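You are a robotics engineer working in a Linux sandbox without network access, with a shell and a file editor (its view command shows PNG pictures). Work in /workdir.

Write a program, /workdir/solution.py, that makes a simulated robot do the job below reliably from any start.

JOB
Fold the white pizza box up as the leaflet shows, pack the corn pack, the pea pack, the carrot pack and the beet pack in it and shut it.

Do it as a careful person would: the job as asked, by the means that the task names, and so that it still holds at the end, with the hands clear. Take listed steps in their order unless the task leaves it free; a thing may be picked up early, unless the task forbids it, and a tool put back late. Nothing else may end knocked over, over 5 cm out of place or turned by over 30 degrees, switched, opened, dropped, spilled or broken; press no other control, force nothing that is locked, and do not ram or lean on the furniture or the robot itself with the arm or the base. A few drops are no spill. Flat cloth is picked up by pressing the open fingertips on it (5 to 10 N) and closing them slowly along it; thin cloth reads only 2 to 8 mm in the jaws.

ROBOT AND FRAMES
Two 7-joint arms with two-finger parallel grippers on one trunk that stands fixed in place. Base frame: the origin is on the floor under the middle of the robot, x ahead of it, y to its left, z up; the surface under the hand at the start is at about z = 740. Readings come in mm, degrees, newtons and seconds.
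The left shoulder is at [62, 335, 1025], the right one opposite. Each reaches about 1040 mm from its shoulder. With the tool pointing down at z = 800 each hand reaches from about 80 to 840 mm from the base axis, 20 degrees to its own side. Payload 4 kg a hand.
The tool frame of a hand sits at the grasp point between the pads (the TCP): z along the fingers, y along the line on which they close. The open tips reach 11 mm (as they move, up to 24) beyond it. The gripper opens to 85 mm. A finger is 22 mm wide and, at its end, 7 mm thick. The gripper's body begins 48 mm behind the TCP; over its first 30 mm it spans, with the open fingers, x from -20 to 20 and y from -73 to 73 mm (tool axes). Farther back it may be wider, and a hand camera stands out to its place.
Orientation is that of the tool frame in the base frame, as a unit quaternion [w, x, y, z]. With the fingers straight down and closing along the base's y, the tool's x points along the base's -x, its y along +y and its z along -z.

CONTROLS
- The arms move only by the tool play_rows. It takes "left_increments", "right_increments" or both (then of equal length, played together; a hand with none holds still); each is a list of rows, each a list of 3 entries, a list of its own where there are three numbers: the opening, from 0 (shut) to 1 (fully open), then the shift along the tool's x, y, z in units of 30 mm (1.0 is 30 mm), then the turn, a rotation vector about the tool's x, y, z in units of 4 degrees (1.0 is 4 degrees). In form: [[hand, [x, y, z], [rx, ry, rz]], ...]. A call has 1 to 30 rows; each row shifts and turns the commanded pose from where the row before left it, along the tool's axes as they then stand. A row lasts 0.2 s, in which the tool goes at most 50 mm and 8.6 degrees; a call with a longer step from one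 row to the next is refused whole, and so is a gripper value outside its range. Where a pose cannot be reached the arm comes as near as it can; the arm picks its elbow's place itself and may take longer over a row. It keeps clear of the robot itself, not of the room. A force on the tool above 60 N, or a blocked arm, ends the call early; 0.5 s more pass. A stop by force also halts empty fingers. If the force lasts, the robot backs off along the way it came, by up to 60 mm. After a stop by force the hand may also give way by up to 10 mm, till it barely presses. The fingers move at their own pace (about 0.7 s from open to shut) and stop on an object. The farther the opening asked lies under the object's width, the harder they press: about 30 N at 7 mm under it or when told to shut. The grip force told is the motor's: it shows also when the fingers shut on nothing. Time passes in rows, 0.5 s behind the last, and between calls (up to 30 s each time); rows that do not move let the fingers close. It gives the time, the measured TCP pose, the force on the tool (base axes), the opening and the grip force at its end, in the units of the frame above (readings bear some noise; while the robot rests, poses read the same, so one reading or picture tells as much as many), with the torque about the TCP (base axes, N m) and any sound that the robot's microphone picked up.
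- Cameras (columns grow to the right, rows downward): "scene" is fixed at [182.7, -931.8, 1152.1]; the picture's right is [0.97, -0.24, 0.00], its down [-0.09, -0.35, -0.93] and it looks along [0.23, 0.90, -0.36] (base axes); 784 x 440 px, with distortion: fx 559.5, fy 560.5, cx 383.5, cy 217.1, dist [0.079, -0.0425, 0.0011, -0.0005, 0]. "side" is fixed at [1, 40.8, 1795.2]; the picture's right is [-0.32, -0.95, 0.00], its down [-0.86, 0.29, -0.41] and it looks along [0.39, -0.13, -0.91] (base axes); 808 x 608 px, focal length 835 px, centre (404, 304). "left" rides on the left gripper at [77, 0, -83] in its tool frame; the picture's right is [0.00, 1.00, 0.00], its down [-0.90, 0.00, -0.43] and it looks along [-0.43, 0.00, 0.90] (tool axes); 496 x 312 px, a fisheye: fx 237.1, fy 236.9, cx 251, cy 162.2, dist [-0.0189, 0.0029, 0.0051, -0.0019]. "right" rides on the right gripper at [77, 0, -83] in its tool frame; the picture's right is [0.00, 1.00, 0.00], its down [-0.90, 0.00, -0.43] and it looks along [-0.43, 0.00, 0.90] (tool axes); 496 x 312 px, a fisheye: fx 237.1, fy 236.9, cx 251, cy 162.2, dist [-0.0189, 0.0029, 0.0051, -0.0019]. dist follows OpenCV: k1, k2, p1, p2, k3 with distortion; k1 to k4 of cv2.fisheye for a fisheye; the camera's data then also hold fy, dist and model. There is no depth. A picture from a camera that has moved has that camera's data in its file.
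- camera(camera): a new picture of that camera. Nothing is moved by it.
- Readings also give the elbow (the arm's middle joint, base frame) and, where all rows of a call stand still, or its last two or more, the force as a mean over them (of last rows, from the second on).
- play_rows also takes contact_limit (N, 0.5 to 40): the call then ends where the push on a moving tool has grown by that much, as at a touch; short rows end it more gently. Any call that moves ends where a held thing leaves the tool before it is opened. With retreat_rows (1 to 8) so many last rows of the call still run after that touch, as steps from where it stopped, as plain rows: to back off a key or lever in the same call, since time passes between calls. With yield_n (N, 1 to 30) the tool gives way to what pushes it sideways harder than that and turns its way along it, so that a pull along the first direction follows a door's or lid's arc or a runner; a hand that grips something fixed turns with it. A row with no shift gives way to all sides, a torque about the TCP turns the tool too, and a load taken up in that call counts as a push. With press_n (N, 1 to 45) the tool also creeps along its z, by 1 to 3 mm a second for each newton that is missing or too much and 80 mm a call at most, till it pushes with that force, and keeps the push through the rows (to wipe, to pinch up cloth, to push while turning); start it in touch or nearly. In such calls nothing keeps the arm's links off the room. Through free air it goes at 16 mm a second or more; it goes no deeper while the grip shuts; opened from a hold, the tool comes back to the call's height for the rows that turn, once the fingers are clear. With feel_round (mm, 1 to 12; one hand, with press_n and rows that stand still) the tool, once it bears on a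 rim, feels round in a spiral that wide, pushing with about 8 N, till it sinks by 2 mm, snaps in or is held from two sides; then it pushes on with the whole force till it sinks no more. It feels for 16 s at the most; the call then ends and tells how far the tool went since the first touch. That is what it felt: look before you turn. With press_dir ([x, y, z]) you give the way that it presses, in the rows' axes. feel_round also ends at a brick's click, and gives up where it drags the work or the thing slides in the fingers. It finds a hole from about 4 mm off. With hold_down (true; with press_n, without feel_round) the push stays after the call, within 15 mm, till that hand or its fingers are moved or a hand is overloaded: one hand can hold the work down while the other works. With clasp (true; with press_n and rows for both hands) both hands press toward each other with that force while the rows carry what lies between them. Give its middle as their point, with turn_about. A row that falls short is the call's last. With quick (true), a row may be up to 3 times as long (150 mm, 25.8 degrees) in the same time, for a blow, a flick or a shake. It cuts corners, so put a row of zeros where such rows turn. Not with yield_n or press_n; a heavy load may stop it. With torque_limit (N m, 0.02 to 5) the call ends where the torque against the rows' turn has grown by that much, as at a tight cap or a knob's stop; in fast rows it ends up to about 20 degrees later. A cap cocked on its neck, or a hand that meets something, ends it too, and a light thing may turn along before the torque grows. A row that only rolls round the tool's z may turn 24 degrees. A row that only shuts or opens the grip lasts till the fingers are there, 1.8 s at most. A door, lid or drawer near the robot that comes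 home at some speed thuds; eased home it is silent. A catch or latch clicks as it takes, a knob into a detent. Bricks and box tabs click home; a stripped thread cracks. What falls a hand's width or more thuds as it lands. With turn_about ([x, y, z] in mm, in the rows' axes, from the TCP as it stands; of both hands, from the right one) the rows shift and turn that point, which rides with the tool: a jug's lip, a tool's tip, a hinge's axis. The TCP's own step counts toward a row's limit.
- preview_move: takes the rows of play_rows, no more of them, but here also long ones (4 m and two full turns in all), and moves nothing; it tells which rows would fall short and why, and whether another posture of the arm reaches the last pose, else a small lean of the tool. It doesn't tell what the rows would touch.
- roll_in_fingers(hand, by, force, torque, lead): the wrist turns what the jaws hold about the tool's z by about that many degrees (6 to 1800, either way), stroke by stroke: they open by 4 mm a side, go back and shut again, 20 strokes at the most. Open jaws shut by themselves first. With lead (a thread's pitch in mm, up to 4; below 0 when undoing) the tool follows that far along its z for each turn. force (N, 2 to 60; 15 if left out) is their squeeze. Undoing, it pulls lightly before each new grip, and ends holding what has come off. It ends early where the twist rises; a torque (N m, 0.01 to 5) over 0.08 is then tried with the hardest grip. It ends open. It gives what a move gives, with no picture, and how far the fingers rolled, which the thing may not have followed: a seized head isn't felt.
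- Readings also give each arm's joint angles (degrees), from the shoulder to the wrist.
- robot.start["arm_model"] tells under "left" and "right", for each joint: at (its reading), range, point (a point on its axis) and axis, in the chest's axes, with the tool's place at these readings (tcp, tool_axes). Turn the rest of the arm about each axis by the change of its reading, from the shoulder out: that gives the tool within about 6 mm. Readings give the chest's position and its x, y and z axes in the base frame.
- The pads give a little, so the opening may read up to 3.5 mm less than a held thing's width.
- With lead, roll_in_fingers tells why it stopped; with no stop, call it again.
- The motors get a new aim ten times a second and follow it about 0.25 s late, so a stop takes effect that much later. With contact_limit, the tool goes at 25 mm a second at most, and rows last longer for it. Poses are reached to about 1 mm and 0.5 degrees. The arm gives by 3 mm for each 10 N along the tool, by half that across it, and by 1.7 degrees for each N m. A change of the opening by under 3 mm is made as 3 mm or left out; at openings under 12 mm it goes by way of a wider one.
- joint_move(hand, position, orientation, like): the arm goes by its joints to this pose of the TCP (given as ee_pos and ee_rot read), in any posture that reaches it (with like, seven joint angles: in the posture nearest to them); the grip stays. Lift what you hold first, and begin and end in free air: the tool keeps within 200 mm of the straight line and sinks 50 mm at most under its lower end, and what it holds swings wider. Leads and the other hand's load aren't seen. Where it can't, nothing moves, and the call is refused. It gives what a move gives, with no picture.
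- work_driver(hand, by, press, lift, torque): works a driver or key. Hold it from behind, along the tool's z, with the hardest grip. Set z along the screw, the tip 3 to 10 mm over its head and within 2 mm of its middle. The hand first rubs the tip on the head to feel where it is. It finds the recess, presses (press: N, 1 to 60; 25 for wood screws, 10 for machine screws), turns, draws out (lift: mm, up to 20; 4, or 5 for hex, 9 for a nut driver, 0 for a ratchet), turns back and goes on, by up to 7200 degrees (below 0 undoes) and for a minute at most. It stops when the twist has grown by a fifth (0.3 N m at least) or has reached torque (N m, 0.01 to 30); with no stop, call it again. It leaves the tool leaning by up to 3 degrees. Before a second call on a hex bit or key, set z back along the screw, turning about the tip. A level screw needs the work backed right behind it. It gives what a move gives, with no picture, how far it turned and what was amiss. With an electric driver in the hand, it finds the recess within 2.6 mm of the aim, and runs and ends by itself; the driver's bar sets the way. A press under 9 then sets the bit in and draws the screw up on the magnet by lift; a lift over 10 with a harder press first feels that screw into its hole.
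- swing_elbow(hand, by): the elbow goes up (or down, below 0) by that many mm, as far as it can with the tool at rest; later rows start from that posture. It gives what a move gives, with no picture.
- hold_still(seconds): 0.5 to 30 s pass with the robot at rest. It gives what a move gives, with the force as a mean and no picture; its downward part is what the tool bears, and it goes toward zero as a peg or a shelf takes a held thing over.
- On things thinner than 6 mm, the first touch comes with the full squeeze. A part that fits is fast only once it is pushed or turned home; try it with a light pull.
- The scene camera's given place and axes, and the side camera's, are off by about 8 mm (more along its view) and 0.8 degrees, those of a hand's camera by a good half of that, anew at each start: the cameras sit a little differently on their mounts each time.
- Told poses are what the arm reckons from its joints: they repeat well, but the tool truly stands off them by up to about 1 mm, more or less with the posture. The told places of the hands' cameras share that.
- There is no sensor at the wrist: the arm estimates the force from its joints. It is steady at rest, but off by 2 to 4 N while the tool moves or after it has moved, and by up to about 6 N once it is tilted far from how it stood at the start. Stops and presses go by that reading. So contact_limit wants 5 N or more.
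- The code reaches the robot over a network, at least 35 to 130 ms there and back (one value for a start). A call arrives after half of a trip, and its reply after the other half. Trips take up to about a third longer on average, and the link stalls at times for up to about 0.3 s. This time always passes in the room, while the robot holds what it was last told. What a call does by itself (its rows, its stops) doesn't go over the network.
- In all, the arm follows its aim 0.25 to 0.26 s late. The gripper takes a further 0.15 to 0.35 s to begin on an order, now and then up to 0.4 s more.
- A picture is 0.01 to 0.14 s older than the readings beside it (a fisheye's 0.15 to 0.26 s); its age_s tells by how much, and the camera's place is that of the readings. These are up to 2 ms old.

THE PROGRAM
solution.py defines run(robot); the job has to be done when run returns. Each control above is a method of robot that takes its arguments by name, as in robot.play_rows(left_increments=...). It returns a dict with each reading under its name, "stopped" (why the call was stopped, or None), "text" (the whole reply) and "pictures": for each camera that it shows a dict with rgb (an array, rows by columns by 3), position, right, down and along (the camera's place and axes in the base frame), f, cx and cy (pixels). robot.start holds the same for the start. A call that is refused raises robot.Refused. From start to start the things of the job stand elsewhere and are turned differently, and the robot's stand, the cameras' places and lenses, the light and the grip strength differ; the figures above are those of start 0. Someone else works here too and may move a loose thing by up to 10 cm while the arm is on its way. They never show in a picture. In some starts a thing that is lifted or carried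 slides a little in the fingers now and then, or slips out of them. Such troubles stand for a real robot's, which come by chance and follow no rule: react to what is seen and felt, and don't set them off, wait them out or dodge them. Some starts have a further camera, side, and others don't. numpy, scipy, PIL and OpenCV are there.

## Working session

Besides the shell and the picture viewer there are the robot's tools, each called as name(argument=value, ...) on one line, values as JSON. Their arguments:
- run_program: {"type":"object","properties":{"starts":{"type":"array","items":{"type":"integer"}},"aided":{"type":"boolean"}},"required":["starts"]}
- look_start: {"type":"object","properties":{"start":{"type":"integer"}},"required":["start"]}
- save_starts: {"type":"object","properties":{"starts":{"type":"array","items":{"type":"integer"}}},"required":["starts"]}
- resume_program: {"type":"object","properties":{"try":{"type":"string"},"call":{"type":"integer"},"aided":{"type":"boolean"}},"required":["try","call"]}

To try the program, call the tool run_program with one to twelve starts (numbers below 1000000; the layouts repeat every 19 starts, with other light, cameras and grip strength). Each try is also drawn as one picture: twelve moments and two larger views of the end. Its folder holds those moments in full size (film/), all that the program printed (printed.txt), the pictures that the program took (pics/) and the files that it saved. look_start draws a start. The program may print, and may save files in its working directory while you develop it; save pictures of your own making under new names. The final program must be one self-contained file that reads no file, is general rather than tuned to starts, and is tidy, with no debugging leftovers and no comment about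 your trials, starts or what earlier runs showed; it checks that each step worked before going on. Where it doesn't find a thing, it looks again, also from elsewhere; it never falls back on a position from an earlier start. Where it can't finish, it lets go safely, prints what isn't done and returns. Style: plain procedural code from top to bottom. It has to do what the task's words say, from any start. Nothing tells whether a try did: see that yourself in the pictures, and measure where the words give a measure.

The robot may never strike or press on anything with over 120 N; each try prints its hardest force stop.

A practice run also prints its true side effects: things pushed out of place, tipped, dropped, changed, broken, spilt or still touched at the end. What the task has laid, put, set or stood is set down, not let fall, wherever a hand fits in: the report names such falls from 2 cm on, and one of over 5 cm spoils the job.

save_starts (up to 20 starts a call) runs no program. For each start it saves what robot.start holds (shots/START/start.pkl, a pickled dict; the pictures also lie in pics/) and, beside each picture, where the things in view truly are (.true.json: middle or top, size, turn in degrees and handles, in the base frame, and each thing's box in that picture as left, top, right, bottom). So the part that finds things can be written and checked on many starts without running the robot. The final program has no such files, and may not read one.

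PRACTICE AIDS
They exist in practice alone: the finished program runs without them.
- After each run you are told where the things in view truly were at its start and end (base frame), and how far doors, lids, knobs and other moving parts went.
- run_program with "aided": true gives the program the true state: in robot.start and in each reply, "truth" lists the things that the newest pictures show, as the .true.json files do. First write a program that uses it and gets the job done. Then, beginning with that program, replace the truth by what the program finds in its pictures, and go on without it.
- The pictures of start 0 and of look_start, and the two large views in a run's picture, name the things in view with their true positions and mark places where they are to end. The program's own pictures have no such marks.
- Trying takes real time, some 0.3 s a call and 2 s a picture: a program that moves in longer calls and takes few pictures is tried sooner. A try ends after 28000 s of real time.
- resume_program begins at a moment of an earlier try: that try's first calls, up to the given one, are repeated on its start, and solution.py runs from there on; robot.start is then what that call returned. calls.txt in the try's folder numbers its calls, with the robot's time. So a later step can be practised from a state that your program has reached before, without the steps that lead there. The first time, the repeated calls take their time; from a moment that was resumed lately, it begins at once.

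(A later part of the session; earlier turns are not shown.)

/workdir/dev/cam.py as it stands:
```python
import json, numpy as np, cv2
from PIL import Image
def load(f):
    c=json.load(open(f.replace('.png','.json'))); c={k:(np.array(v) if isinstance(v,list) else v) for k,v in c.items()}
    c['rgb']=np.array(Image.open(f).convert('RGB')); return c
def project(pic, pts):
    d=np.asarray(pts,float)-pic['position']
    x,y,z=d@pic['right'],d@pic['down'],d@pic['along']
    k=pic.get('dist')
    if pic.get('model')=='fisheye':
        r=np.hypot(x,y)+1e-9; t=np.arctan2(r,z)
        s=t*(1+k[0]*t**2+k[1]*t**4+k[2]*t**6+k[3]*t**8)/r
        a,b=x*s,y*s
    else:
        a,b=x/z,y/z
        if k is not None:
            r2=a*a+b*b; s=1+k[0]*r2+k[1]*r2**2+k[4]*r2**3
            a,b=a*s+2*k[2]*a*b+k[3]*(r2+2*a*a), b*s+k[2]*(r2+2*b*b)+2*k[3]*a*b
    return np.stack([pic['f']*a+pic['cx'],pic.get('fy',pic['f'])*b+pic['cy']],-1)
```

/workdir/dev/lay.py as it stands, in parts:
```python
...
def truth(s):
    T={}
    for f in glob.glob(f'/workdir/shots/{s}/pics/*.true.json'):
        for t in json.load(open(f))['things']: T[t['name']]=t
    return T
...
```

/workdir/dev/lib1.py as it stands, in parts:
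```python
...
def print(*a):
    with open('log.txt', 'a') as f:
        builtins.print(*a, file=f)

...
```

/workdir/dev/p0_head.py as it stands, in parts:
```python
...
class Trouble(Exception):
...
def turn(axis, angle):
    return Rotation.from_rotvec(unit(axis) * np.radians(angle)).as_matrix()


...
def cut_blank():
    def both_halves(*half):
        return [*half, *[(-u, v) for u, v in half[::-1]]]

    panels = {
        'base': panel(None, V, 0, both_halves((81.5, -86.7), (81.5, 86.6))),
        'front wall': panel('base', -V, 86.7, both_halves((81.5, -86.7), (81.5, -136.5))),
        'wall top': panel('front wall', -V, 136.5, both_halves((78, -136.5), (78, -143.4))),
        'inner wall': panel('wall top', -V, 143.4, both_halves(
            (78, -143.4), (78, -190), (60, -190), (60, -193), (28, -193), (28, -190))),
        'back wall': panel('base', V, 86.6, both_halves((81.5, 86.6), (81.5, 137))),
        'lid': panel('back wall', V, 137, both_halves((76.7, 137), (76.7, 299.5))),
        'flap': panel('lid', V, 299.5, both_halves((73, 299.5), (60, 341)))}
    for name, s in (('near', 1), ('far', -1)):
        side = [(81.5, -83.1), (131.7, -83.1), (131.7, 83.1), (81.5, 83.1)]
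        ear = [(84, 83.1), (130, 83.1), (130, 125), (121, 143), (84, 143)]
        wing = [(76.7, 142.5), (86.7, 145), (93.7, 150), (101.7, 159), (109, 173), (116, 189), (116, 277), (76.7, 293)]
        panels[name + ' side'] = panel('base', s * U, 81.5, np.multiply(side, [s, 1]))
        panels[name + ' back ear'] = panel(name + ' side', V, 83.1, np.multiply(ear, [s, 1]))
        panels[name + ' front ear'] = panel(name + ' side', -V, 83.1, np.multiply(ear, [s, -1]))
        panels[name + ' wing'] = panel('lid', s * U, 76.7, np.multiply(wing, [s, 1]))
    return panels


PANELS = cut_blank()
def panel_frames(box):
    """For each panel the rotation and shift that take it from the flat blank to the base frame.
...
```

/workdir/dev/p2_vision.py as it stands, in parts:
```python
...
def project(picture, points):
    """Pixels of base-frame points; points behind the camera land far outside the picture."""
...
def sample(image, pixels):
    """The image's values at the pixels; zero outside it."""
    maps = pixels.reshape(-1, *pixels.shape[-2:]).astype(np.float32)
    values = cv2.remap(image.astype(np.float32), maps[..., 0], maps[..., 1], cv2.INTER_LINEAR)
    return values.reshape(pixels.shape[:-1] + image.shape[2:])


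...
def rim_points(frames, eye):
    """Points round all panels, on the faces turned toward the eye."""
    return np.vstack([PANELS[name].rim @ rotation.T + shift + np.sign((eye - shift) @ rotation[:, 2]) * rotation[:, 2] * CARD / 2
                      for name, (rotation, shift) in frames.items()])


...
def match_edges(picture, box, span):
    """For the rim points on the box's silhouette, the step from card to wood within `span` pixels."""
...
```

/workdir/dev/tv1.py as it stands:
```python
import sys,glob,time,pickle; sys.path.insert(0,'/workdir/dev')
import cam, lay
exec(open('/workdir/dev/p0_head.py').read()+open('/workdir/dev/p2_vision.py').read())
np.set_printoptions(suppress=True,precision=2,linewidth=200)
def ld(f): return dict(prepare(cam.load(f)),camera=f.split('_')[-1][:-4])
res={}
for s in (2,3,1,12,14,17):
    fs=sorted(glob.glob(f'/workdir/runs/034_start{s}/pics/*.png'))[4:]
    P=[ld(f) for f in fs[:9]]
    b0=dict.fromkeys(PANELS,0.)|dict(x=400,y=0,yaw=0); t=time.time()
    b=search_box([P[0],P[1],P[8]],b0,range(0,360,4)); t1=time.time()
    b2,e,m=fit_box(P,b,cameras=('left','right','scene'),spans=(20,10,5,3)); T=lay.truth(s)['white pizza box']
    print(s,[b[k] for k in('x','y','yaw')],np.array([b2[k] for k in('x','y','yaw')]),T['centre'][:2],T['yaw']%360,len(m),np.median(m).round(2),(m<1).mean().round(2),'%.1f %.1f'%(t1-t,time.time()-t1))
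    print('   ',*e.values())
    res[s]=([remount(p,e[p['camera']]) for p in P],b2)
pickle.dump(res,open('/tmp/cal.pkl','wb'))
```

```bash
cd /workdir && for r in 026_start0 032_start0 033_start0; do echo == $r; cat runs/$r/log.txt | cut -c1-170; done
```

```text
== 026_start0
hold r F 3.8,3.4,44.7 e 0.0,0.2,18.4 w 0.0 [ -3  40 -11 123 -47  24 -44] box=387,-125,741/-173/0
pre l F 12.3,0.0,3.0 e 7.9,0.5,1.8 w 85.6  
a18 l F 14.7,0.1,-3.2 e 10.4,-0.4,-2.6 w 85.6  RS=11 box=388,-125,741/-173/0
a36 l F 15.2,-2.3,-0.1 e 10.0,-1.0,-1.2 w 85.6  RS=24 box=389,-124,741/-173/0
lifted l F 15.5,-3.9,5.9 e 10.5,-1.0,1.1 w 85.6  RS=38 box=390,-124,741/-173/0
closed l F 2.9,-0.3,2.9 e 0.5,-0.7,1.2 w 24.8  RS=116
over l F 6.7,-2.7,9.0 e 2.6,-0.1,4.1 w 25.3 [ 67  43  -1 100  34  37 -12] RS=140 RF=-11 RB=-11
rel l F -0.1,-1.2,0.8 e -1.1,0.1,-0.5 w 24.4  RS=84 RF=-1 RB=-1
hold l F 6.0,-15.2,45.9 e 0.7,0.4,24.0 w 0.0 [ 28  46 -24 113  16   4  26] box=388,-125,741/-173/0
pre r F -12.9,-0.0,0.2 e -6.7,0.1,1.3 w 85.6  box=388,-126,741/-173/0
a18 r F -12.9,0.7,-2.7 e -9.1,0.4,1.6 w 85.6  LS=17 box=388,-126,741/-174/0
a36 r F -12.0,1.8,1.9 e -8.5,0.9,2.7 w 85.6  LS=32
lifted r F -12.9,2.3,7.0 e -8.7,0.8,3.8 w 85.6  LS=46
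closed r F -3.2,0.9,4.4 e -1.8,-0.1,1.5 w 23.9  LS=116
over r F -8.2,1.2,9.5 e -3.5,0.3,4.7 w 23.9 [ 26  46   8  92 -12  62 -96] LS=139 LF=-9 LB=-9
rel r F -3.4,0.2,-0.9 e -0.4,0.3,0.6 w 23.7  LS=84 LF=-1 LB=-1 box=388,-127,741/-174/0
rel r F -2.4,0.3,0.4 e 0.3,0.6,0.2 w 0.0  LS=76 LB=86 box=389,-127,741/-174/0
rel r F -0.4,0.5,-0.8 e 1.0,0.2,0.6 w 0.0  RS=76 RB=88 box=389,-128,741/-174/0
hold r F 2.5,2.0,28.4 e -0.3,0.4,10.3 w 0.0 [-17  44 -32 125 -12  15 -80] box=389,-126,741/-174/0
rel l F -0.7,0.1,-1.4 e 0.3,-0.0,1.1 w 0.0  LS=77 LF=86 box=390,-126,741/-173/0
rel l F 1.4,-0.6,-1.1 e -0.4,-0.1,-0.5 w 0.0  LS=84 box=389,-126,741/-173/0
rel l F 0.2,0.2,-1.5 e -0.5,-0.4,0.7 w 0.0  RF=88 box=390,-126,741/-173/0
rel l F -0.0,-1.0,-0.5 e -0.8,-0.4,0.6 w 0.0  RS=84
pre l F -0.4,-9.1,5.6 e -0.4,-5.2,1.1 w 85.6  
a18 l F -1.7,-13.0,-1.0 e -0.1,-8.7,-2.6 w 85.6  FW=2 WT=5 IW=5 box=390,-127,741/-173/0
a36 l F 0.7,-13.8,2.0 e -0.2,-8.9,-1.4 w 85.6  FW=0 WT=14 IW=14
lifted l F -1.2,-14.7,8.7 e -0.1,-7.8,2.2 w 85.6  WT=12 IW=34
rel l F 0.1,0.4,-0.7 e -0.1,0.1,0.3 w 85.1  FW=1 WT=1 IW=13
half l F 0.7,-4.1,-2.2 e -0.1,-0.3,-0.4 w 85.1  FW=42 WT=7 IW=21
up l F -1.5,-5.4,0.4 e -0.7,-0.8,-1.3 w 85.1  LF=93 RF=94 FW=91 WT=9 IW=22
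rel l F 1.5,-1.3,-2.3 e -0.0,-0.3,-0.8 w 85.1  LF=86 RF=88 FW=47 WT=1 IW=14
swing None l F -1.0,-0.7,-2.6 e 0.2,-0.2,0.3 w 85.1 [  6  32   1 128 -81  45  61] 
up l F -0.8,-5.7,-1.9 e -0.3,-0.3,0.6 w 47.1  LS=83 LF=98 RF=99 FW=91 WT=12 IW=27
roll39 l F 2.2,-6.3,14.4 e -0.3,1.7,11.0 w 40.7  LS=84 LF=100 RF=103 WT=41 IW=63
roll33 l F 0.7,-5.4,5.4 e -0.2,0.9,3.3 w 29.2  LS=85 RS=86 LF=93 RF=94 WT=50 IW=82
roll28 l F -1.1,1.5,5.0 e -0.1,4.1,4.1 w 19.6  LS=86 LF=90 RF=90 FW=89 IW=104
roll22 l F 0.3,-3.8,10.8 e -0.3,1.8,6.0 w 14.0  LS=87 RS=87 FW=90 WT=55 IW=114
above r F -1.7,-0.5,2.2 e 0.0,0.0,0.0 w 0.0 [  4  30 -32 129 -16  17 -99] LS=88 RS=88 WT=56 IW=120 box=390,-128,741/-173/0
touch r F -0.1,0.6,7.3 e -0.8,-0.5,1.5 w 0.0  WT=57 box=390,-128,742/-173/0
press r F 0.9,1.9,15.1 e -0.8,-0.4,4.2 w 0.0  WT=59 IW=119
[ 61.1 -79.4  55.1]
  SOUND heard: click, click
press r F 2.0,2.6,23.5 e -1.0,0.1,7.7 w 0.0  LS=89 RS=89 WT=81 IW=100
[ 60.9 -78.9  52.8]
press r F 3.3,3.8,32.4 e -0.8,0.2,10.9 w 0.0  WT=85 IW=96
[ 61.  -78.9  52.2]
pinch l F -1.4,-1.3,1.5 e -0.2,0.4,0.0 w 9.7  WT=89 IW=91
off r F -0.6,-0.4,-1.4 e -0.5,-0.5,-0.5 w 0.0  
open l F 0.2,-1.4,0.4 e -0.0,0.7,-0.5 w 40.5  FW=89 WT=88 box=389,-128,742/-173/0
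swing None l F 0.5,-1.1,-0.5 e 0.2,-0.0,0.0 w 40.5 [ 50  33   1  90   0  57 -56] 
== 032_start0
gripped l F -0.5,-0.4,-1.2 e 1.1,-0.5,0.0 w 9.7  LS=89 RS=89 LF=90 LB=86 RB=88 FW=90 WT=88 IW=93 box=390,-128,742/-173/0
moved l F 0.6,-0.5,-1.1 e 0.7,-0.1,0.3 w 9.7  box=401,-46,742/-180/0
hold r F 4.1,-1.2,42.8 e 0.0,0.6,16.4 w 0.0 [-37  44 -24 120 -17  28 -57] FW=89 WT=86 box=401,-45,742/-180/0
pre l F 11.5,-3.0,4.9 e 9.1,1.8,1.8 w 85.6  
a18 l F 13.7,-0.7,-2.2 e 12.5,1.5,-2.9 w 85.6  RW=8
a36 l F 14.2,-4.1,-2.6 e 13.0,0.8,-3.0 w 85.6  RW=18 box=404,-45,742/180/0
lifted l F 16.5,-5.3,2.5 e 13.8,1.2,0.1 w 85.6  RW=33
closed l F 1.1,-2.3,1.9 e 0.8,1.2,2.3 w 23.7  RW=131
over l F 3.4,-1.1,4.2 e 1.0,2.0,3.0 w 23.9 [68 58 -8 66 33 54 -1] RW=160
rel l F 0.1,-0.8,-1.0 e 0.3,0.7,-0.6 w 23.7  RW=96
hold l F 8.0,-15.7,41.3 e -0.9,2.4,28.0 w 0.0 [ 37  55 -28  89  19  20  24] box=404,-47,742/179/0
pre r F -16.2,0.6,-0.1 e -11.2,0.7,2.4 w 85.6  LW=2 box=405,-48,742/179/0
a18 r F -18.7,4.8,-1.1 e -12.5,1.7,2.5 w 85.6  LW=18 box=406,-49,742/179/0
a36 r F -16.7,2.7,2.2 e -11.7,1.9,3.6 w 85.6  LW=32
lifted r F -12.9,3.3,4.7 e -11.2,1.7,5.6 w 85.6  LW=46
closed r F -4.0,-0.7,5.7 e -1.4,-0.4,1.2 w 24.4  LW=130
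over r F -3.0,-1.1,5.3 e -1.5,-0.8,1.9 w 24.4 [  -5   47  -12   96    7   58 -101] LW=161
rel r F -0.5,0.7,-2.3 e -0.4,-0.1,0.0 w 24.4  LW=97
pre r F -3.1,11.4,3.8 e -0.5,7.1,1.2 w 85.6  
a18 r F -1.8,17.0,0.6 e -0.4,9.9,0.0 w 85.6  FL=15
a36 r F -2.6,14.8,3.9 e -0.7,9.1,2.0 w 85.6  FL=31
lifted r F 0.5,14.6,9.2 e -0.6,8.3,4.6 w 85.6  FL=47
flap r F -2.8,5.4,2.1 e 0.1,1.1,-0.4 w 85.1  FL=100
rel r F -1.1,-0.2,-1.8 e 0.3,0.9,-0.5 w 85.1  FL=57
--- 334.3
swing None l F -0.4,-1.6,-2.6 e 0.0,0.1,-0.4 w 0.0 [ 18  27  16 122 -66  53  49] box=406,-48,742/179/0
hold l F 2.7,-6.7,23.8 e -0.2,0.8,12.1 w 0.0 [ 20  40  10 124 -84  46  65] FW=90 WT=89 IW=92 box=406,-48,741/179/0
[316.2, 240.1, 1346.1] [ -0.2 -78.   54.2]
pinch r F -1.8,-0.2,1.0 e -0.5,0.2,0.6 w 3.2  WT=90 IW=91 FL=65
lifted r F -2.8,4.4,2.8 e 0.4,1.8,1.3 w 3.2 [-17  23 -45 113  28  59 -44] IW=90 LID=53 FL=44
let go r F -0.9,-1.2,1.4 e 0.3,0.2,-0.1 w 32.0  LID=21 FL=53
under r F -2.7,-1.0,1.3 e 0.0,0.0,0.0 w 0.0 [-64  60 -33 103 -12  56 -44] WT=91
b30 r F -0.9,0.6,1.1 e 0.1,0.8,-0.4 w 0.0  LS=90 RS=90 FW=89 WT=92 IW=88 LID=38 box=410,43,741/179/0
b90 r F -0.7,2.3,2.3 e -1.1,0.9,1.5 w 0.0  RB=87 BW=1 LID=64 FL=70 box=411,87,741/179/0
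up r F -0.9,2.4,4.9 e -0.9,1.6,0.9 w 0.0 [  31   29    1  113   -1   38 -120] BW=0 LID=68 FL=77
holder l F -1.4,-2.8,-2.3 e 0.1,0.2,0.0 w 0.0  
rel r F -2.7,-0.3,0.3 e 0.2,-0.3,-0.2 w 0.0  LID=29 FL=57 box=411,87,742/179/0
rel r F -2.7,-0.3,0.3 e 0.2,-0.3,-0.2 w 0.0  
--- 378.4
swing None l F 1.6,-0.4,-1.4 e -0.1,0.4,0.6 w 0.0 [ 31  26  -6 103   3  51 -37] 
grip 17.6 l F 0.1,-0.9,-0.1 e 0.2,0.2,-0.2 w 46.7 [  5  30  -2 138   3  12 -11] 
down l F 1.0,-1.1,1.5 e 0.2,-0.7,1.3 w 46.7  box=411,87,741/179/0
up l F 0.7,-0.9,-1.9 e 0.7,-0.0,-0.2 w 53.1  
grip 17.0 l F 0.0,-1.7,-0.1 e 0.2,0.2,0.0 w 46.7 [ 20  31  -2 135   4  14 -22] box=410,85,742/180/0
down l F 1.7,-1.4,3.3 e -0.3,-0.5,1.8 w 46.7  box=410,85,741/180/0
up l F 1.3,-0.1,-1.7 e 0.2,-0.9,0.1 w 53.1  
grip 17.3 l F 0.6,-1.1,0.6 e 0.3,0.9,-0.2 w 47.1 [  3  35  -2 121   3  24  -2] 
down l F 3.3,-4.6,15.4 e -0.6,-1.2,6.4 w 47.1  
up l F 2.1,-1.5,-2.7 e -0.5,-0.4,0.8 w 53.1  
grip 17.7 l F 0.2,-1.3,-1.5 e -0.0,0.3,-0.1 w 46.7 [ 16  36   0 118   0  26 -18] 
down l F 1.3,-1.9,5.1 e -0.5,-0.6,1.5 w 46.7  
up l F 0.9,-0.3,-0.1 e -0.2,-1.1,-0.1 w 53.1  box=411,86,741/180/0
swing None l F -0.6,-2.4,-2.2 e -0.3,0.2,0.4 w 0.0 [ -1  28  19 121 -54  63  58] 
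--- 439.5
bw l F -1.7,-3.2,-1.6 e 0.1,0.1,0.4 w 0.0  WT=91 LID=7 box=410,87,741/180/0
bw r F -1.0,0.8,-0.2 e -0.5,0.5,0.4 w 85.1  
  lead [  0.1 -88.9  44.4] front [-0.5 80.5 66.5] rear [ -0.4 149.1  16.3]
t68 l F -1.8,-3.5,-1.5 e 0.2,0.1,0.3 w 0.0  box=410,87,742/180/0
t68 r F -1.7,-1.3,0.1 e 0.3,1.2,0.4 w 85.1  
  lead [  0.2 -88.9  44.3] front [ 0.3 16.4 82.3] rear [ 0.4 89.  38.3]
pushed l F -1.1,-2.5,-1.8 e 0.1,0.2,0.2 w 0.0  
pushed r F -1.6,-0.9,0.7 e 0.4,1.1,0.4 w 85.1  
  lead [  0.2 -65.9  88.2] front [ 0.4 16.3 82.3] rear [ 0.5 88.9 38.3]
in l F -0.6,-1.6,-0.6 e -0.4,-0.7,0.3 w 0.0  
in r F -0.9,0.1,-0.4 e -0.2,1.4,0.9 w 85.1  
  lead [ -0.3 -66.8  60.3] front [-0.4  9.5 68.1] rear [-0.1 89.3 38.8]
off l F -0.8,-1.9,-1.3 e -0.4,0.3,0.4 w 0.0  
off r F -1.0,0.1,-0.5 e -0.0,1.4,0.6 w 85.1  
  lead [ -0.3 -54.7 100.5] front [-0.2  9.5 67.8] rear [ 0.2 89.3 38.5]
home l F -1.0,-1.6,0.6 e -0.1,-0.5,0.6 w 0.0  
home r F -0.9,0.2,-0.5 e 0.1,1.4,0.6 w 85.1  
  lead [ -0.  -55.5  52.7] front [-0.1  9.5 67.8] rear [ 0.2 89.3 38.5]
free l F -0.8,-1.6,0.4 e -0.1,-0.5,0.9 w 0.0  
free r F -0.4,-1.5,-0.1 e 0.6,1.1,1.0 w 85.1  
  lead [ -0.  -55.5  53. ] front [  0.5  57.4 146.1] rear [  0.7 141.  130.7]
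free l F -0.4,-1.8,-2.4 e -0.2,-1.0,1.6 w 0.0  
free r F -0.9,-1.5,-0.1 e 0.6,1.0,0.8 w 85.1  
  lead [  -0.3 -131.1  131.6] front [  0.5  57.3 145.8] rear [  0.7 140.9 130.6]
end r F -1.0,-1.4,-0.3 e 0.6,1.0,0.7 w 85.1  
end r F -1.0,-1.4,-0.1 e 0.6,0.9,0.7 w 85.1  
end r F -1.0,-1.5,-0.1 e 0.6,1.0,0.7 w 85.1  
end r F -1.0,-1.5,-0.1 e 0.6,1.0,0.7 w 85.1  
== 033_start0
swing None l F 0.1,-1.2,-2.2 e -0.2,0.0,-0.3 w 0.0 [ 18  27  15 122 -66  53  49] RS=89 LF=90 FW=89 WT=86 IW=93 LW=97 RW=96 FL=57 box=406,-48,742/179/0
hold l F 3.0,-6.1,24.3 e -0.2,1.0,12.5 w 0.0 [ 20  40  10 124 -84  46  65] LS=89 FW=90 WT=87 box=406,-48,741/179/0
[316.8, 242.2, 1346.1] [ -0.1 -77.8  54.5]
pinch r F -0.8,1.9,-0.2 e -0.5,-0.1,0.5 w 3.2  WT=88 FL=65
lift1 r F -4.4,4.4,1.7 e 0.4,0.0,0.5 w 2.8  LID=32 FL=55
lifted r F -3.4,3.7,-0.6 e 0.3,-0.1,0.3 w 3.2 [ 22  38 -36  90  39  97 -69] IW=92 LID=36 FL=52 box=406,-48,742/179/0
let go r F -1.9,0.3,0.5 e -0.2,-0.7,-0.0 w 32.0  LID=15 FL=55 box=407,-48,741/179/0
under r F -0.3,-1.6,0.4 e 0.0,0.0,0.0 w 0.0 [-63  55 -31 104 -16  59 -42] WT=89 LID=14
b45 r F -2.0,0.7,0.5 e 0.5,0.1,0.5 w 0.0  LID=34 box=407,-48,742/179/0
b74 r F -0.2,1.3,1.7 e 0.9,0.0,-0.6 w 0.0  IW=91 LID=35 box=407,-48,741/179/0
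rel r F -1.1,-3.3,1.2 e 0.9,0.1,0.1 w 0.0  LID=16
b50 r F -0.8,-0.2,1.0 e 0.4,0.0,-0.1 w 0.0  LB=87 RB=88 BW=53 LID=20
b90 r F 0.4,5.1,1.0 e 0.3,1.2,-0.4 w 0.0  LB=90 RB=90 BW=90 LID=33 box=407,-48,742/179/0
up r F -1.4,5.6,0.3 e 0.3,1.4,0.2 w 0.0 [  19   28   -5  118  -14   30 -102] LID=39
holder l F 1.3,-5.2,23.7 e -0.9,1.5,12.0 w 0.0  
rel r F -1.1,-2.8,0.5 e 0.2,0.7,0.4 w 0.0  LID=18 box=407,-48,741/179/0
rel r F -0.9,-0.0,-0.4 e 0.0,0.0,0.0 w 85.1  WT=90
--- 391.5
swing None l F 1.0,-1.2,-1.5 e -0.3,0.4,0.2 w 0.0 [ 31  26  -6 103   3  50 -37] RB=88 FW=89 WT=89 IW=90 LID=17 box=406,-45,741/179/0
grip 17.5 l F 0.5,-0.6,-0.9 e -0.3,-0.0,-0.6 w 46.7 [ 20  31  -2 134   4  15 -28] LB=86 BW=38
down l F 0.2,-1.2,1.3 e 0.2,-0.8,0.8 w 46.7  
up l F 0.6,-1.7,-1.9 e -0.1,-0.4,0.1 w 53.1  
grip 17.6 l F -0.2,-1.3,-0.3 e 0.2,-0.1,-0.3 w 46.7 [ 31  33  -4 128   6  20 -36] 
down l F -0.2,-1.7,2.7 e 0.0,0.1,0.9 w 46.7  
up l F 1.3,-1.2,-0.5 e 0.5,-0.3,0.1 w 53.1  
grip 17.6 l F -0.3,-1.0,-0.8 e 0.7,0.6,0.3 w 46.7 [ 13  36  -5 117   6  27 -17] 
down l F 0.8,-1.9,1.5 e -0.6,0.7,1.6 w 46.7  
up l F 0.4,-0.7,-1.1 e -0.3,0.5,1.1 w 53.1  
grip 17.1 l F 0.8,0.3,-0.9 e 0.3,0.5,-0.4 w 47.1 [ 25  38  -2 112   2  30 -30] 
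down l F 0.3,-1.9,1.7 e 0.0,-0.1,0.6 w 47.1  
up l F 0.2,-0.5,-1.5 e 0.3,-0.3,0.1 w 53.1  
swing None l F -1.2,-3.0,-1.6 e -0.1,-0.4,0.2 w 0.0 [ 18  27  16 122 -66  54  50] 
--- 452.1
bw l F -1.2,-3.9,-3.8 e -0.5,-0.8,-0.1 w 0.0  LB=90 RB=90 BW=90 LID=26 box=406,-42,742/179/0
bw r F -0.6,1.9,0.0 e -0.8,-0.3,0.1 w 85.6  
  lead [ -0.4 -89.8  43.9] front [-0.9 79.7 66.2] rear [ -0.9 148.4  16.1]
t68 l F -0.8,-4.2,-2.8 e -0.4,-0.3,0.4 w 0.0  FW=90 LID=65 box=406,-42,741/179/0
t68 r F -0.0,2.8,0.5 e -0.9,0.1,0.8 w 86.0  
  lead [ -0.3 -89.3  44.4] front [-1.  15.2 82.6] rear [-0.8 88.  38.7]
pushed l F 0.8,-4.9,-1.3 e -0.5,-1.6,-0.3 w 0.0  LB=89 RB=89 FW=89 BW=85 LID=70 FL=105 box=406,-41,741/179/0
pushed r F 0.3,3.9,2.8 e -1.0,0.3,1.9 w 86.5  
  lead [ -0.5 -67.6  87.7] front [-1.1 15.5 83.9] rear [-0.9 88.1 39.7]
in l F 0.5,-4.9,-2.0 e -0.1,-2.2,-0.4 w 0.0  BW=86 LID=79 LW=96 FL=117 box=406,-42,741/179/0
in r F 0.1,3.0,6.1 e -1.3,0.5,2.7 w 86.5  
  lead [ -0.1 -68.2  59.6] front [-1.4  8.6 70.3] rear [-1.4 88.2 40.3]
off l F -0.8,-2.1,-1.3 e -0.1,-0.5,0.1 w 0.0  BW=87 LID=80 FL=92
off r F -1.0,2.3,3.3 e -1.2,0.5,1.2 w 86.0  
  lead [ -0.1 -55.6 100.1] front [-1.3  8.6 68.5] rear [-1.2 88.3 39. ]
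home l F 0.2,-1.7,1.8 e 0.1,-1.0,0.9 w 0.0  LB=90 RB=90 BW=88 LID=94 FL=86
home r F -1.2,1.1,1.4 e -1.0,-0.0,0.8 w 85.1  
  lead [  0.1 -56.   53. ] front [-1.1  8.1 68. ] rear [-1.  87.9 38.7]
free l F 0.8,-1.6,0.1 e 0.1,-1.1,0.6 w 0.0  LS=90 RS=90
free r F -0.8,-0.3,0.8 e -1.1,0.3,0.5 w 85.1  
  lead [  0.1 -56.1  52.7] front [ -1.2  56.6 145.2] rear [ -1.  140.3 130.5]
free l F -0.9,-1.5,-1.2 e 0.2,-0.8,0.9 w 0.0  
free r F -0.7,0.8,0.1 e -1.2,0.1,0.2 w 85.1  
  lead [   0.  -130.8  130.9] front [ -1.4  56.4 144.9] rear [ -1.2 140.1 130.2]
end r F -0.7,0.9,0.1 e -1.2,0.1,0.1 w 85.1  
end r F -0.8,0.8,0.1 e -1.2,0.1,0.1 w 85.1  
end r F -0.8,0.8,0.1 e -1.2,0.1,0.1 w 85.1  
end r F -0.8,0.8,0.1 e -1.2,0.1,0.1 w 85.1  
```

View /workdir/start0/pics/000_side.png

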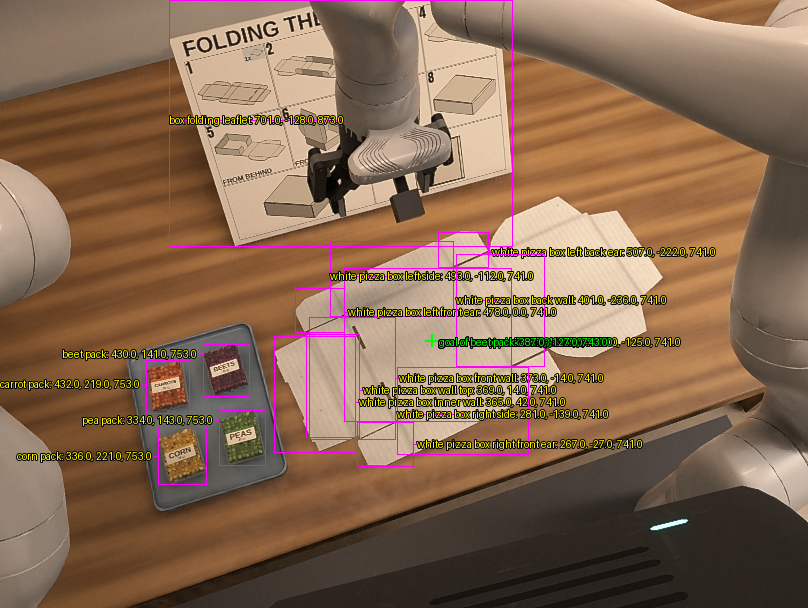

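```bash
cd /workdir && cat > /tmp/t.py <<'E'
import sys; sys.path.insert(0,'/workdir/dev')
import lay, numpy as np, collections
c=collections.Counter()
for s in range(19):
    T=lay.truth(s); c.update(n for n in T if 'pizza box' not in n)
    print(s,[(np.round(T[n]['centre'][:2]).astype(int).tolist(),int(T[n]['yaw'])) for n in ('white pizza box','pack tray','corn pack','pea pack','carrot pack','beet pack') if n in T])
print(c)
E
python3 /tmp/t.py; ls -la --time-style=full-iso runs/034_start*/calls.txt runs/033_start0/calls.txt | cut -c30-; cat > /tmp/t.py <<'E'
import sys,pickle; sys.path.insert(0,'/workdir/dev')
import lay
from PIL import Image
exec(open('/workdir/dev/p0_head.py').read()+open('/workdir/dev/p2_vision.py').read())
res=pickle.load(open('/tmp/cal.pkl','rb')); out=[]
for s,(P,b) in res.items():
    T=lay.truth(s); c=T['pack tray']['centre']
    X,Y=np.meshgrid(c[0]+np.arange(-140,140,.8),c[1]-np.arange(-140,140,.8))
    out.append(sample(P[0]['rgb'],project(P[0],np.dstack([X,Y,0*X+762]))))
Image.fromarray(np.vstack([np.hstack(out[:3]),np.hstack(out[3:])]).astype(np.uint8)).save('a.png')
E
python3 /tmp/t.py
```

```text
0 [([387, -125], -173), ([336, 221], -88), ([334, 143], -93), ([432, 219], -95), ([430, 141], -89)]
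1 [([394, -196], 175), ([371, 231], 52), ([385, 170], 55), ([433, 232], 50), ([309, 230], 48), ([358, 291], 54)]
2 [([448, -135], 141), ([446, 179], 95), ([497, 144], 98), ([490, 222], 93), ([402, 136], 91), ([395, 214], 97)]
3 [([442, -176], -150), ([394, 218], -118), ([370, 275], -115), ([333, 207], -120), ([455, 230], -122), ([418, 161], -116)]
4 [([426, -132], -169), ([430, 218], 18), ([408, 160], 21), ([482, 185], 16), ([378, 251], 14), ([452, 276], 20)]
5 [([419, -124], -167), ([363, 267], -5), ([320, 223], -2), ([397, 216], -7), ([328, 318], -9), ([406, 312], -3)]
6 [([337, -162], 178), ([357, 272], -162), ([379, 330], -159), ([305, 305], -164), ([409, 239], -166), ([335, 214], -160)]
7 [([341, -147], -180), ([360, 213], 68), ([390, 159], 71), ([419, 232], 66), ([301, 195], 64), ([330, 267], 70)]
8 [([462, -112], 147), ([480, 226], 4), ([445, 175], 7), ([523, 181], 2), ([438, 271], 0), ([516, 277], 6)]
9 [([350, -94], -165), ([276, 314], -86), ([277, 236], -91), ([372, 315], -93), ([373, 237], -87)]
10 [([355, -150], -177), ([363, 187], -5), ([320, 143], -2), ([398, 136], -7), ([329, 238], -9), ([407, 231], -3)]
11 [([415, -205], 161), ([347, 171], -109), ([314, 223], -106), ([289, 149], -111), ([405, 193], -113), ([380, 119], -107)]
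12 [([334, -168], -173), ([386, 198], 151), ([443, 222], 154), ([375, 259], 149), ([397, 138], 147), ([328, 175], 153)]
13 [([343, -165], 176), ([383, 218], 72), ([417, 166], 75), ([441, 240], 70), ([325, 196], 68), ([350, 270], 74)]
14 [([483, -72], 180), ([463, 331], -167), ([386, 318], -172), ([478, 237], -174), ([401, 224], -168)]
15 [([423, -194], 179), ([389, 129], 90), ([437, 90], 93), ([437, 168], 88), ([341, 90], 86), ([341, 168], 92)]
16 [([458, -164], 172), ([427, 177], 90), ([475, 138], 93), ([475, 216], 88), ([379, 138], 86), ([379, 216], 92)]
17 [([424, -173], 174), ([449, 209], -155), ([464, 269], -152), ([393, 236], -157), ([505, 183], -159), ([434, 149], -153)]
18 [([432, -139], 166), ([457, 234], 174), ([500, 278], 177), ([423, 285], 172), ([491, 182], 170), ([413, 190], 176)]
Counter({'corn pack': 19, 'pea pack': 19, 'carrot pack': 19, 'beet pack': 19, 'pack tray': 16, 'box folding leaflet': 12})
 1970-01-01 00:00:00.000000000 +0000 runs/033_start0/calls.txt
 1970-01-01 00:00:00.000000000 +0000 runs/034_start1/calls.txt
 1970-01-01 00:00:00.000000000 +0000 runs/034_start12/calls.txt
 1970-01-01 00:00:00.000000000 +0000 runs/034_start14/calls.txt
 1970-01-01 00:00:00.000000000 +0000 runs/034_start17/calls.txt
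 1970-01-01 00:00:00.000000000 +0000 runs/034_start2/calls.txt
 1970-01-01 00:00:00.000000000 +0000 runs/034_start3/calls.txtTraceback (most recent call last):
  File "/tmp/t.py", line 7, in <module>
    T=lay.truth(s); c=T['pack tray']['centre']
                      ~^^^^^^^^^^^^^
KeyError: 'pack tray'
```

View /workdir/a.png

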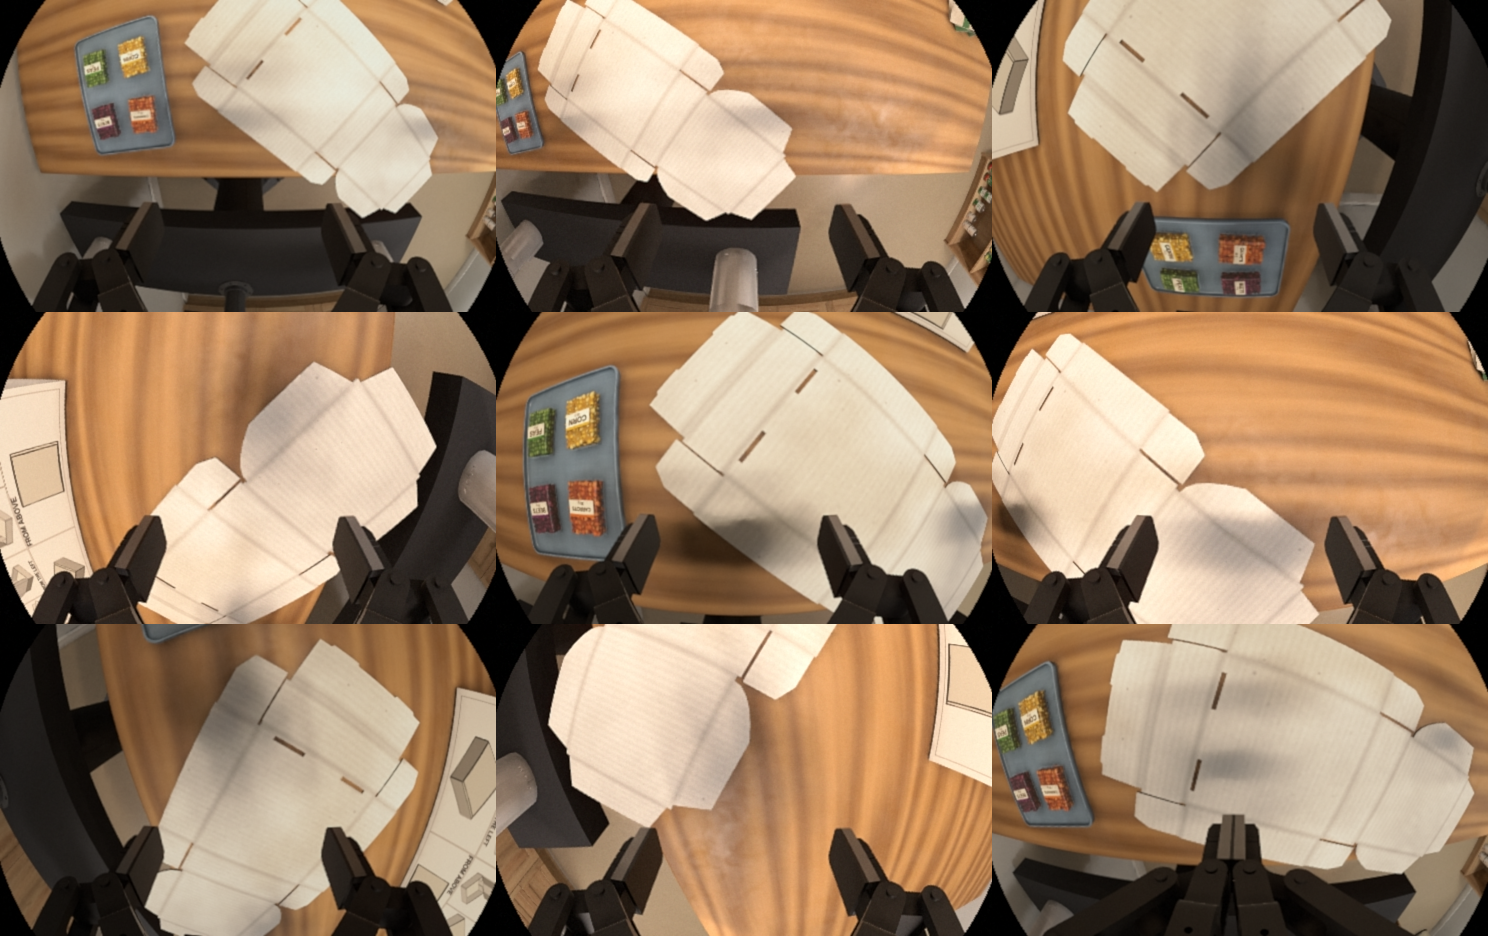

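```bash
cd /workdir && cat > /tmp/t.py <<'E'
import sys,pickle; sys.path.insert(0,'/workdir/dev')
import lay
from PIL import Image
exec(open('/workdir/dev/p0_head.py').read()+open('/workdir/dev/p2_vision.py').read())
res=pickle.load(open('/tmp/cal.pkl','rb')); out=[]
acc=[]
Vv,Uu=np.meshgrid(np.arange(-205,355,.4),np.arange(-140,140.1,.4))
for s,(P,b) in res.items():
    T=lay.truth(s); c=np.mean([T[n+' pack']['centre'] for n in ('corn','beet')],0)
    X,Y=np.meshgrid(c[0]+np.arange(-116.5,116.5,1),c[1]-np.arange(-116.5,116.5,1))
    out.append(sample(P[0]['rgb'],project(P[0],np.dstack([X,Y,0*X+762]))))
    t=T['white pizza box']; G=np.dstack([Uu,Vv,0*Uu])@turn(Z,t['yaw']).T+[*t['centre'][:2],742.8]
    G=np.dstack([Uu,Vv,0*Uu])@turn(Z,b['yaw']).T+[b['x'],b['y'],742.8]
    for p in P[2:8]:
        o=sample(p['rgb'],project(p,G)); ok=(o[...,0]>70)&(np.linalg.norm(G-p['position'],axis=2)<310)
        o[~ok]=np.nan; acc.append(o.astype(np.float16))
M=np.nan_to_num(np.nanmean(np.array(acc,np.float32),0)); M=(M+M[::-1])/2
M=M.astype(np.uint8).copy()
for n,p in PANELS.items():
    for u,v,_ in p.rim:
        if u>0: cv2.circle(M,(int(round((v+205)/.4)),int(round((u+140)/.4))),1,(0,0,255),-1)
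o=np.hstack(out).astype(np.uint8); 
Image.fromarray(np.vstack([M[:,:o.shape[1]],o])).save('a.png')
# residual per rim point
R={}
for s,(P,b) in res.items():
    for p in P[2:8]:
        ch,edge,ac=match_edges(p,b,4); fr=panel_frames(b); pts=rim_points(fr,p['position'])
        N=np.vstack([PANELS[n].normals@r.T for n,(r,_) in fr.items()])
        px=project(p,pts[ch]); k=np.sum((project(p,pts[ch]+N[ch])-px)*ac,1)
        for i,d in zip(ch,np.sum((edge-px)*ac,1)/k): R.setdefault(i,[]).append(d)
i=0
for n,p in PANELS.items():
    l=[(p.rim[j],np.median(R[i+j])) for j in range(len(p.rim)) if len(R.get(i+j,[]))>4]; i+=len(p.rim)
    if 'far' not in n: print(n,' '.join('%d,%d:%.1f'%(*q[:2],d) for q,d in l[::2] if q[0]>0))
E
python3 /tmp/t.py
```

```text
base 
front wall 
wall top 78,-141:0.7
inner wall 7,-190:0.6 16,-190:0.6 25,-190:0.8 30,-193:0.5 39,-193:0.6 48,-193:0.7 57,-193:0.6 62,-190:1.1 71,-190:0.6 78,-187:-2.1 78,-178:-1.4 78,-169:-0.8 78,-159:-0.4 78,-150:0.3
back wall 79,137:2.5
lid 76,292:2.0 74,299:0.8
flap 72,301:-1.0 69,311:-0.6 66,320:-0.4 63,329:-0.1 60,338:0.1 52,341:0.4 43,341:0.3 33,341:0.1 24,341:0.1 14,341:0.1 4,341:0.2
near side 129,-83:-2.7 131,-75:-0.1 131,-65:-0.3 131,-56:-0.2 131,-46:-0.1 131,-36:-0.0 131,-26:0.0 131,-17:-0.1 131,-7:-0.0 131,2:0.1 131,12:-0.0 131,21:-0.0 131,31:-0.0 131,41:0.1 131,51:0.1 131,61:-0.5 131,70:-0.3 131,80:-0.5
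near back ear 130,85:0.1 130,94:-1.2 130,104:-1.2 130,113:-1.2 130,122:-1.4 127,130:-2.1 123,137:-2.1 118,143:-0.9 109,143:-0.6 100,143:-0.7 84,140:-0.1
near front ear 86,-143:-0.7 95,-143:-0.8 104,-143:-0.6 114,-143:-0.6 121,-141:-1.6 125,-134:-1.5 129,-126:-1.7 130,-118:-0.4 130,-108:-0.4 130,-99:-0.4 130,-90:-0.4 84,-140:-0.7
near wing 78,142:-1.9 95,151:-1.7 100,157:-1.4 104,164:-0.7 108,171:0.0 111,179:0.7 115,187:1.2 116,196:2.3 116,206:2.3 116,215:2.4 116,225:2.2 116,235:2.3 116,245:2.3 116,255:2.2 116,264:2.2 116,274:1.9 109,279:1.1 100,283:0.8 91,286:0.7 83,290:0.5
```

View /workdir/a.png

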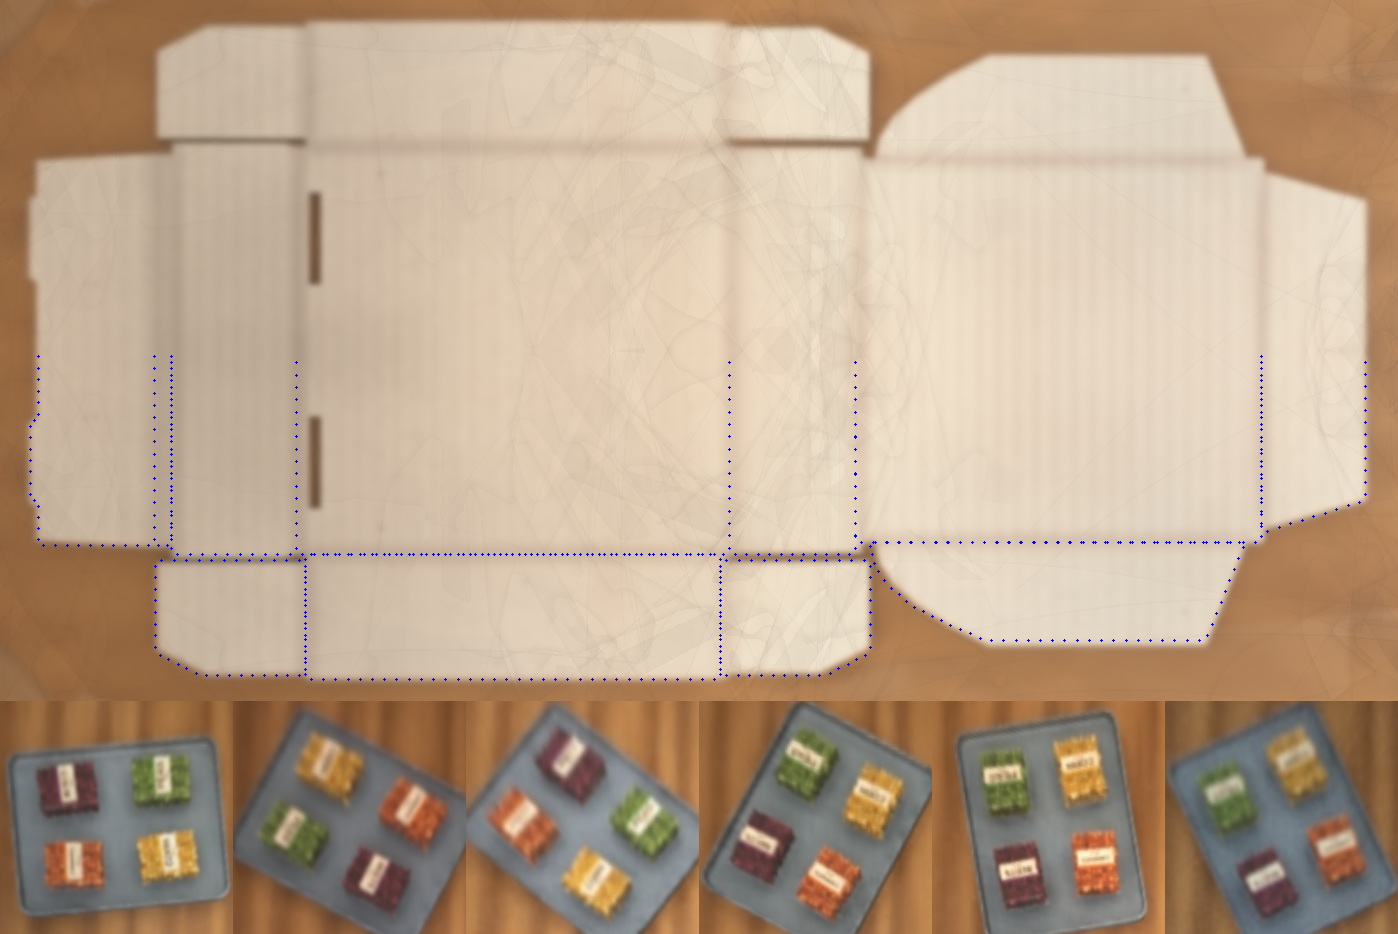

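```bash
cd /workdir && python3 - <<'E'
s=open('dev/p0_head.py').read()
s=s.replace("both_halves((78, -136.5), (78, -143.4))","both_halves((78.7, -136.5), (78.7, -143.4))")
s=s.replace("(78, -143.4), (78, -190), (60, -190), (60, -193), (28, -193), (28, -190)","(78.7, -143.4), (75.8, -191.4), (61, -191.4), (61, -194.4), (28, -194.4), (28, -191.4)")
s=s.replace("(73, 299.5), (60, 341)","(72, 299.5), (60.2, 340.4)")
s=s.replace("ear = [(84, 83.1), (130, 83.1), (130, 125), (121, 143), (84, 143)]","ear = [(84.5, 83.1), (129.2, 83.1), (129.2, 122.5), (119.2, 142.3), (84.5, 142.3)]")
s=s.replace("wing = [(76.7, 142.5), (86.7, 145), (93.7, 150), (101.7, 159), (109, 173), (116, 189), (116, 277), (76.7, 293)]","wing = [(76.7, 143.5), (86, 146), (92.5, 150.5), (100.7, 159), (109, 172), (118.2, 189.5), (118.2, 276.3),\n                (76.7, 292.6)]")
open('dev/p0_head.py','w').write(s)
E
python3 dev/tv1.py | grep -v '^   '; python3 /tmp/t.py
```

```text
2 [np.float64(452.0), np.float64(-128.0), 140] [ 448.88 -135.07  141.17] [448.0, -135.0] 141.0 1670 0.19 0.98 1.3 1.0
3 [np.float64(436.0), np.float64(-172.0), 208] [ 442.02 -175.45  209.71] [442.0, -176.0] 210.0 2114 0.23 0.97 1.3 1.0
1 [np.float64(388.0), np.float64(-196.0), 176] [ 394.1  -195.45  174.71] [394.0, -196.0] 175.0 2152 0.24 0.98 1.3 1.0
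12 [np.float64(332.0), np.float64(-168.0), 188] [ 334.11 -168.04  186.65] [334.0, -168.0] 187.0 2119 0.23 0.99 1.3 0.9
14 [np.float64(480.0), np.float64(-72.0), 180] [482.44 -71.93 179.9 ] [483.0, -72.0] 180.0 2175 0.28 0.97 1.3 1.0
17 [np.float64(428.0), np.float64(-172.0), 176] [ 423.39 -173.    174.27] [424.0, -173.0] 174.0 1896 0.24 0.98 1.3 1.0
base 
front wall 
wall top 78,-141:-0.2
inner wall 2,-191:-0.4 11,-191:-0.3 21,-191:-0.3 28,-192:-0.0 35,-194:-0.5 44,-194:-0.3 53,-194:-0.3 61,-192:0.0 68,-191:-0.2 75,-189:-0.1 76,-179:-0.0 77,-169:0.0 77,-160:-0.1 78,-150:-0.1
back wall 79,137:1.6
lid 76,139:0.8 76,292:1.2 74,299:0.4
flap 71,301:-0.2 68,310:0.0 66,319:0.1 63,329:0.1 60,338:0.2 52,340:0.6 43,340:0.4 33,340:0.3 24,340:0.4 14,340:0.2 4,340:0.4
near side 129,-83:-1.7 131,-75:-0.3 131,-65:-0.4 131,-56:-0.2 131,-46:-0.3 131,-36:-0.3 131,-26:-0.2 131,-17:-0.2 131,-7:-0.2 131,2:-0.2 131,12:-0.2 131,21:-0.2 131,31:-0.2 131,41:-0.3 131,51:-0.2 131,61:-0.4 131,70:-0.2 131,80:-0.7
near back ear 129,85:0.6 129,95:-0.3 129,105:-0.2 129,115:-0.2 128,124:-0.4 124,132:-0.6 120,140:-0.7 111,142:-0.7 101,142:-0.7 91,142:-0.4
near front ear 86,-142:0.6 96,-142:0.4 106,-142:0.5 116,-142:0.5 122,-136:0.4 126,-128:0.4 129,-120:0.2 129,-110:0.3 129,-100:0.2 129,-90:0.1
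near wing 79,144:-0.3 93,151:-0.0 99,157:-0.1 103,163:0.3 107,170:0.3 112,178:0.4 117,187:0.1 118,196:0.4 118,206:0.3 118,216:0.4 118,225:0.4 118,235:0.3 118,244:0.4 118,254:0.2 118,264:0.3 118,273:0.1 111,279:0.4 102,282:0.3 92,286:0.4 83,289:0.4
```

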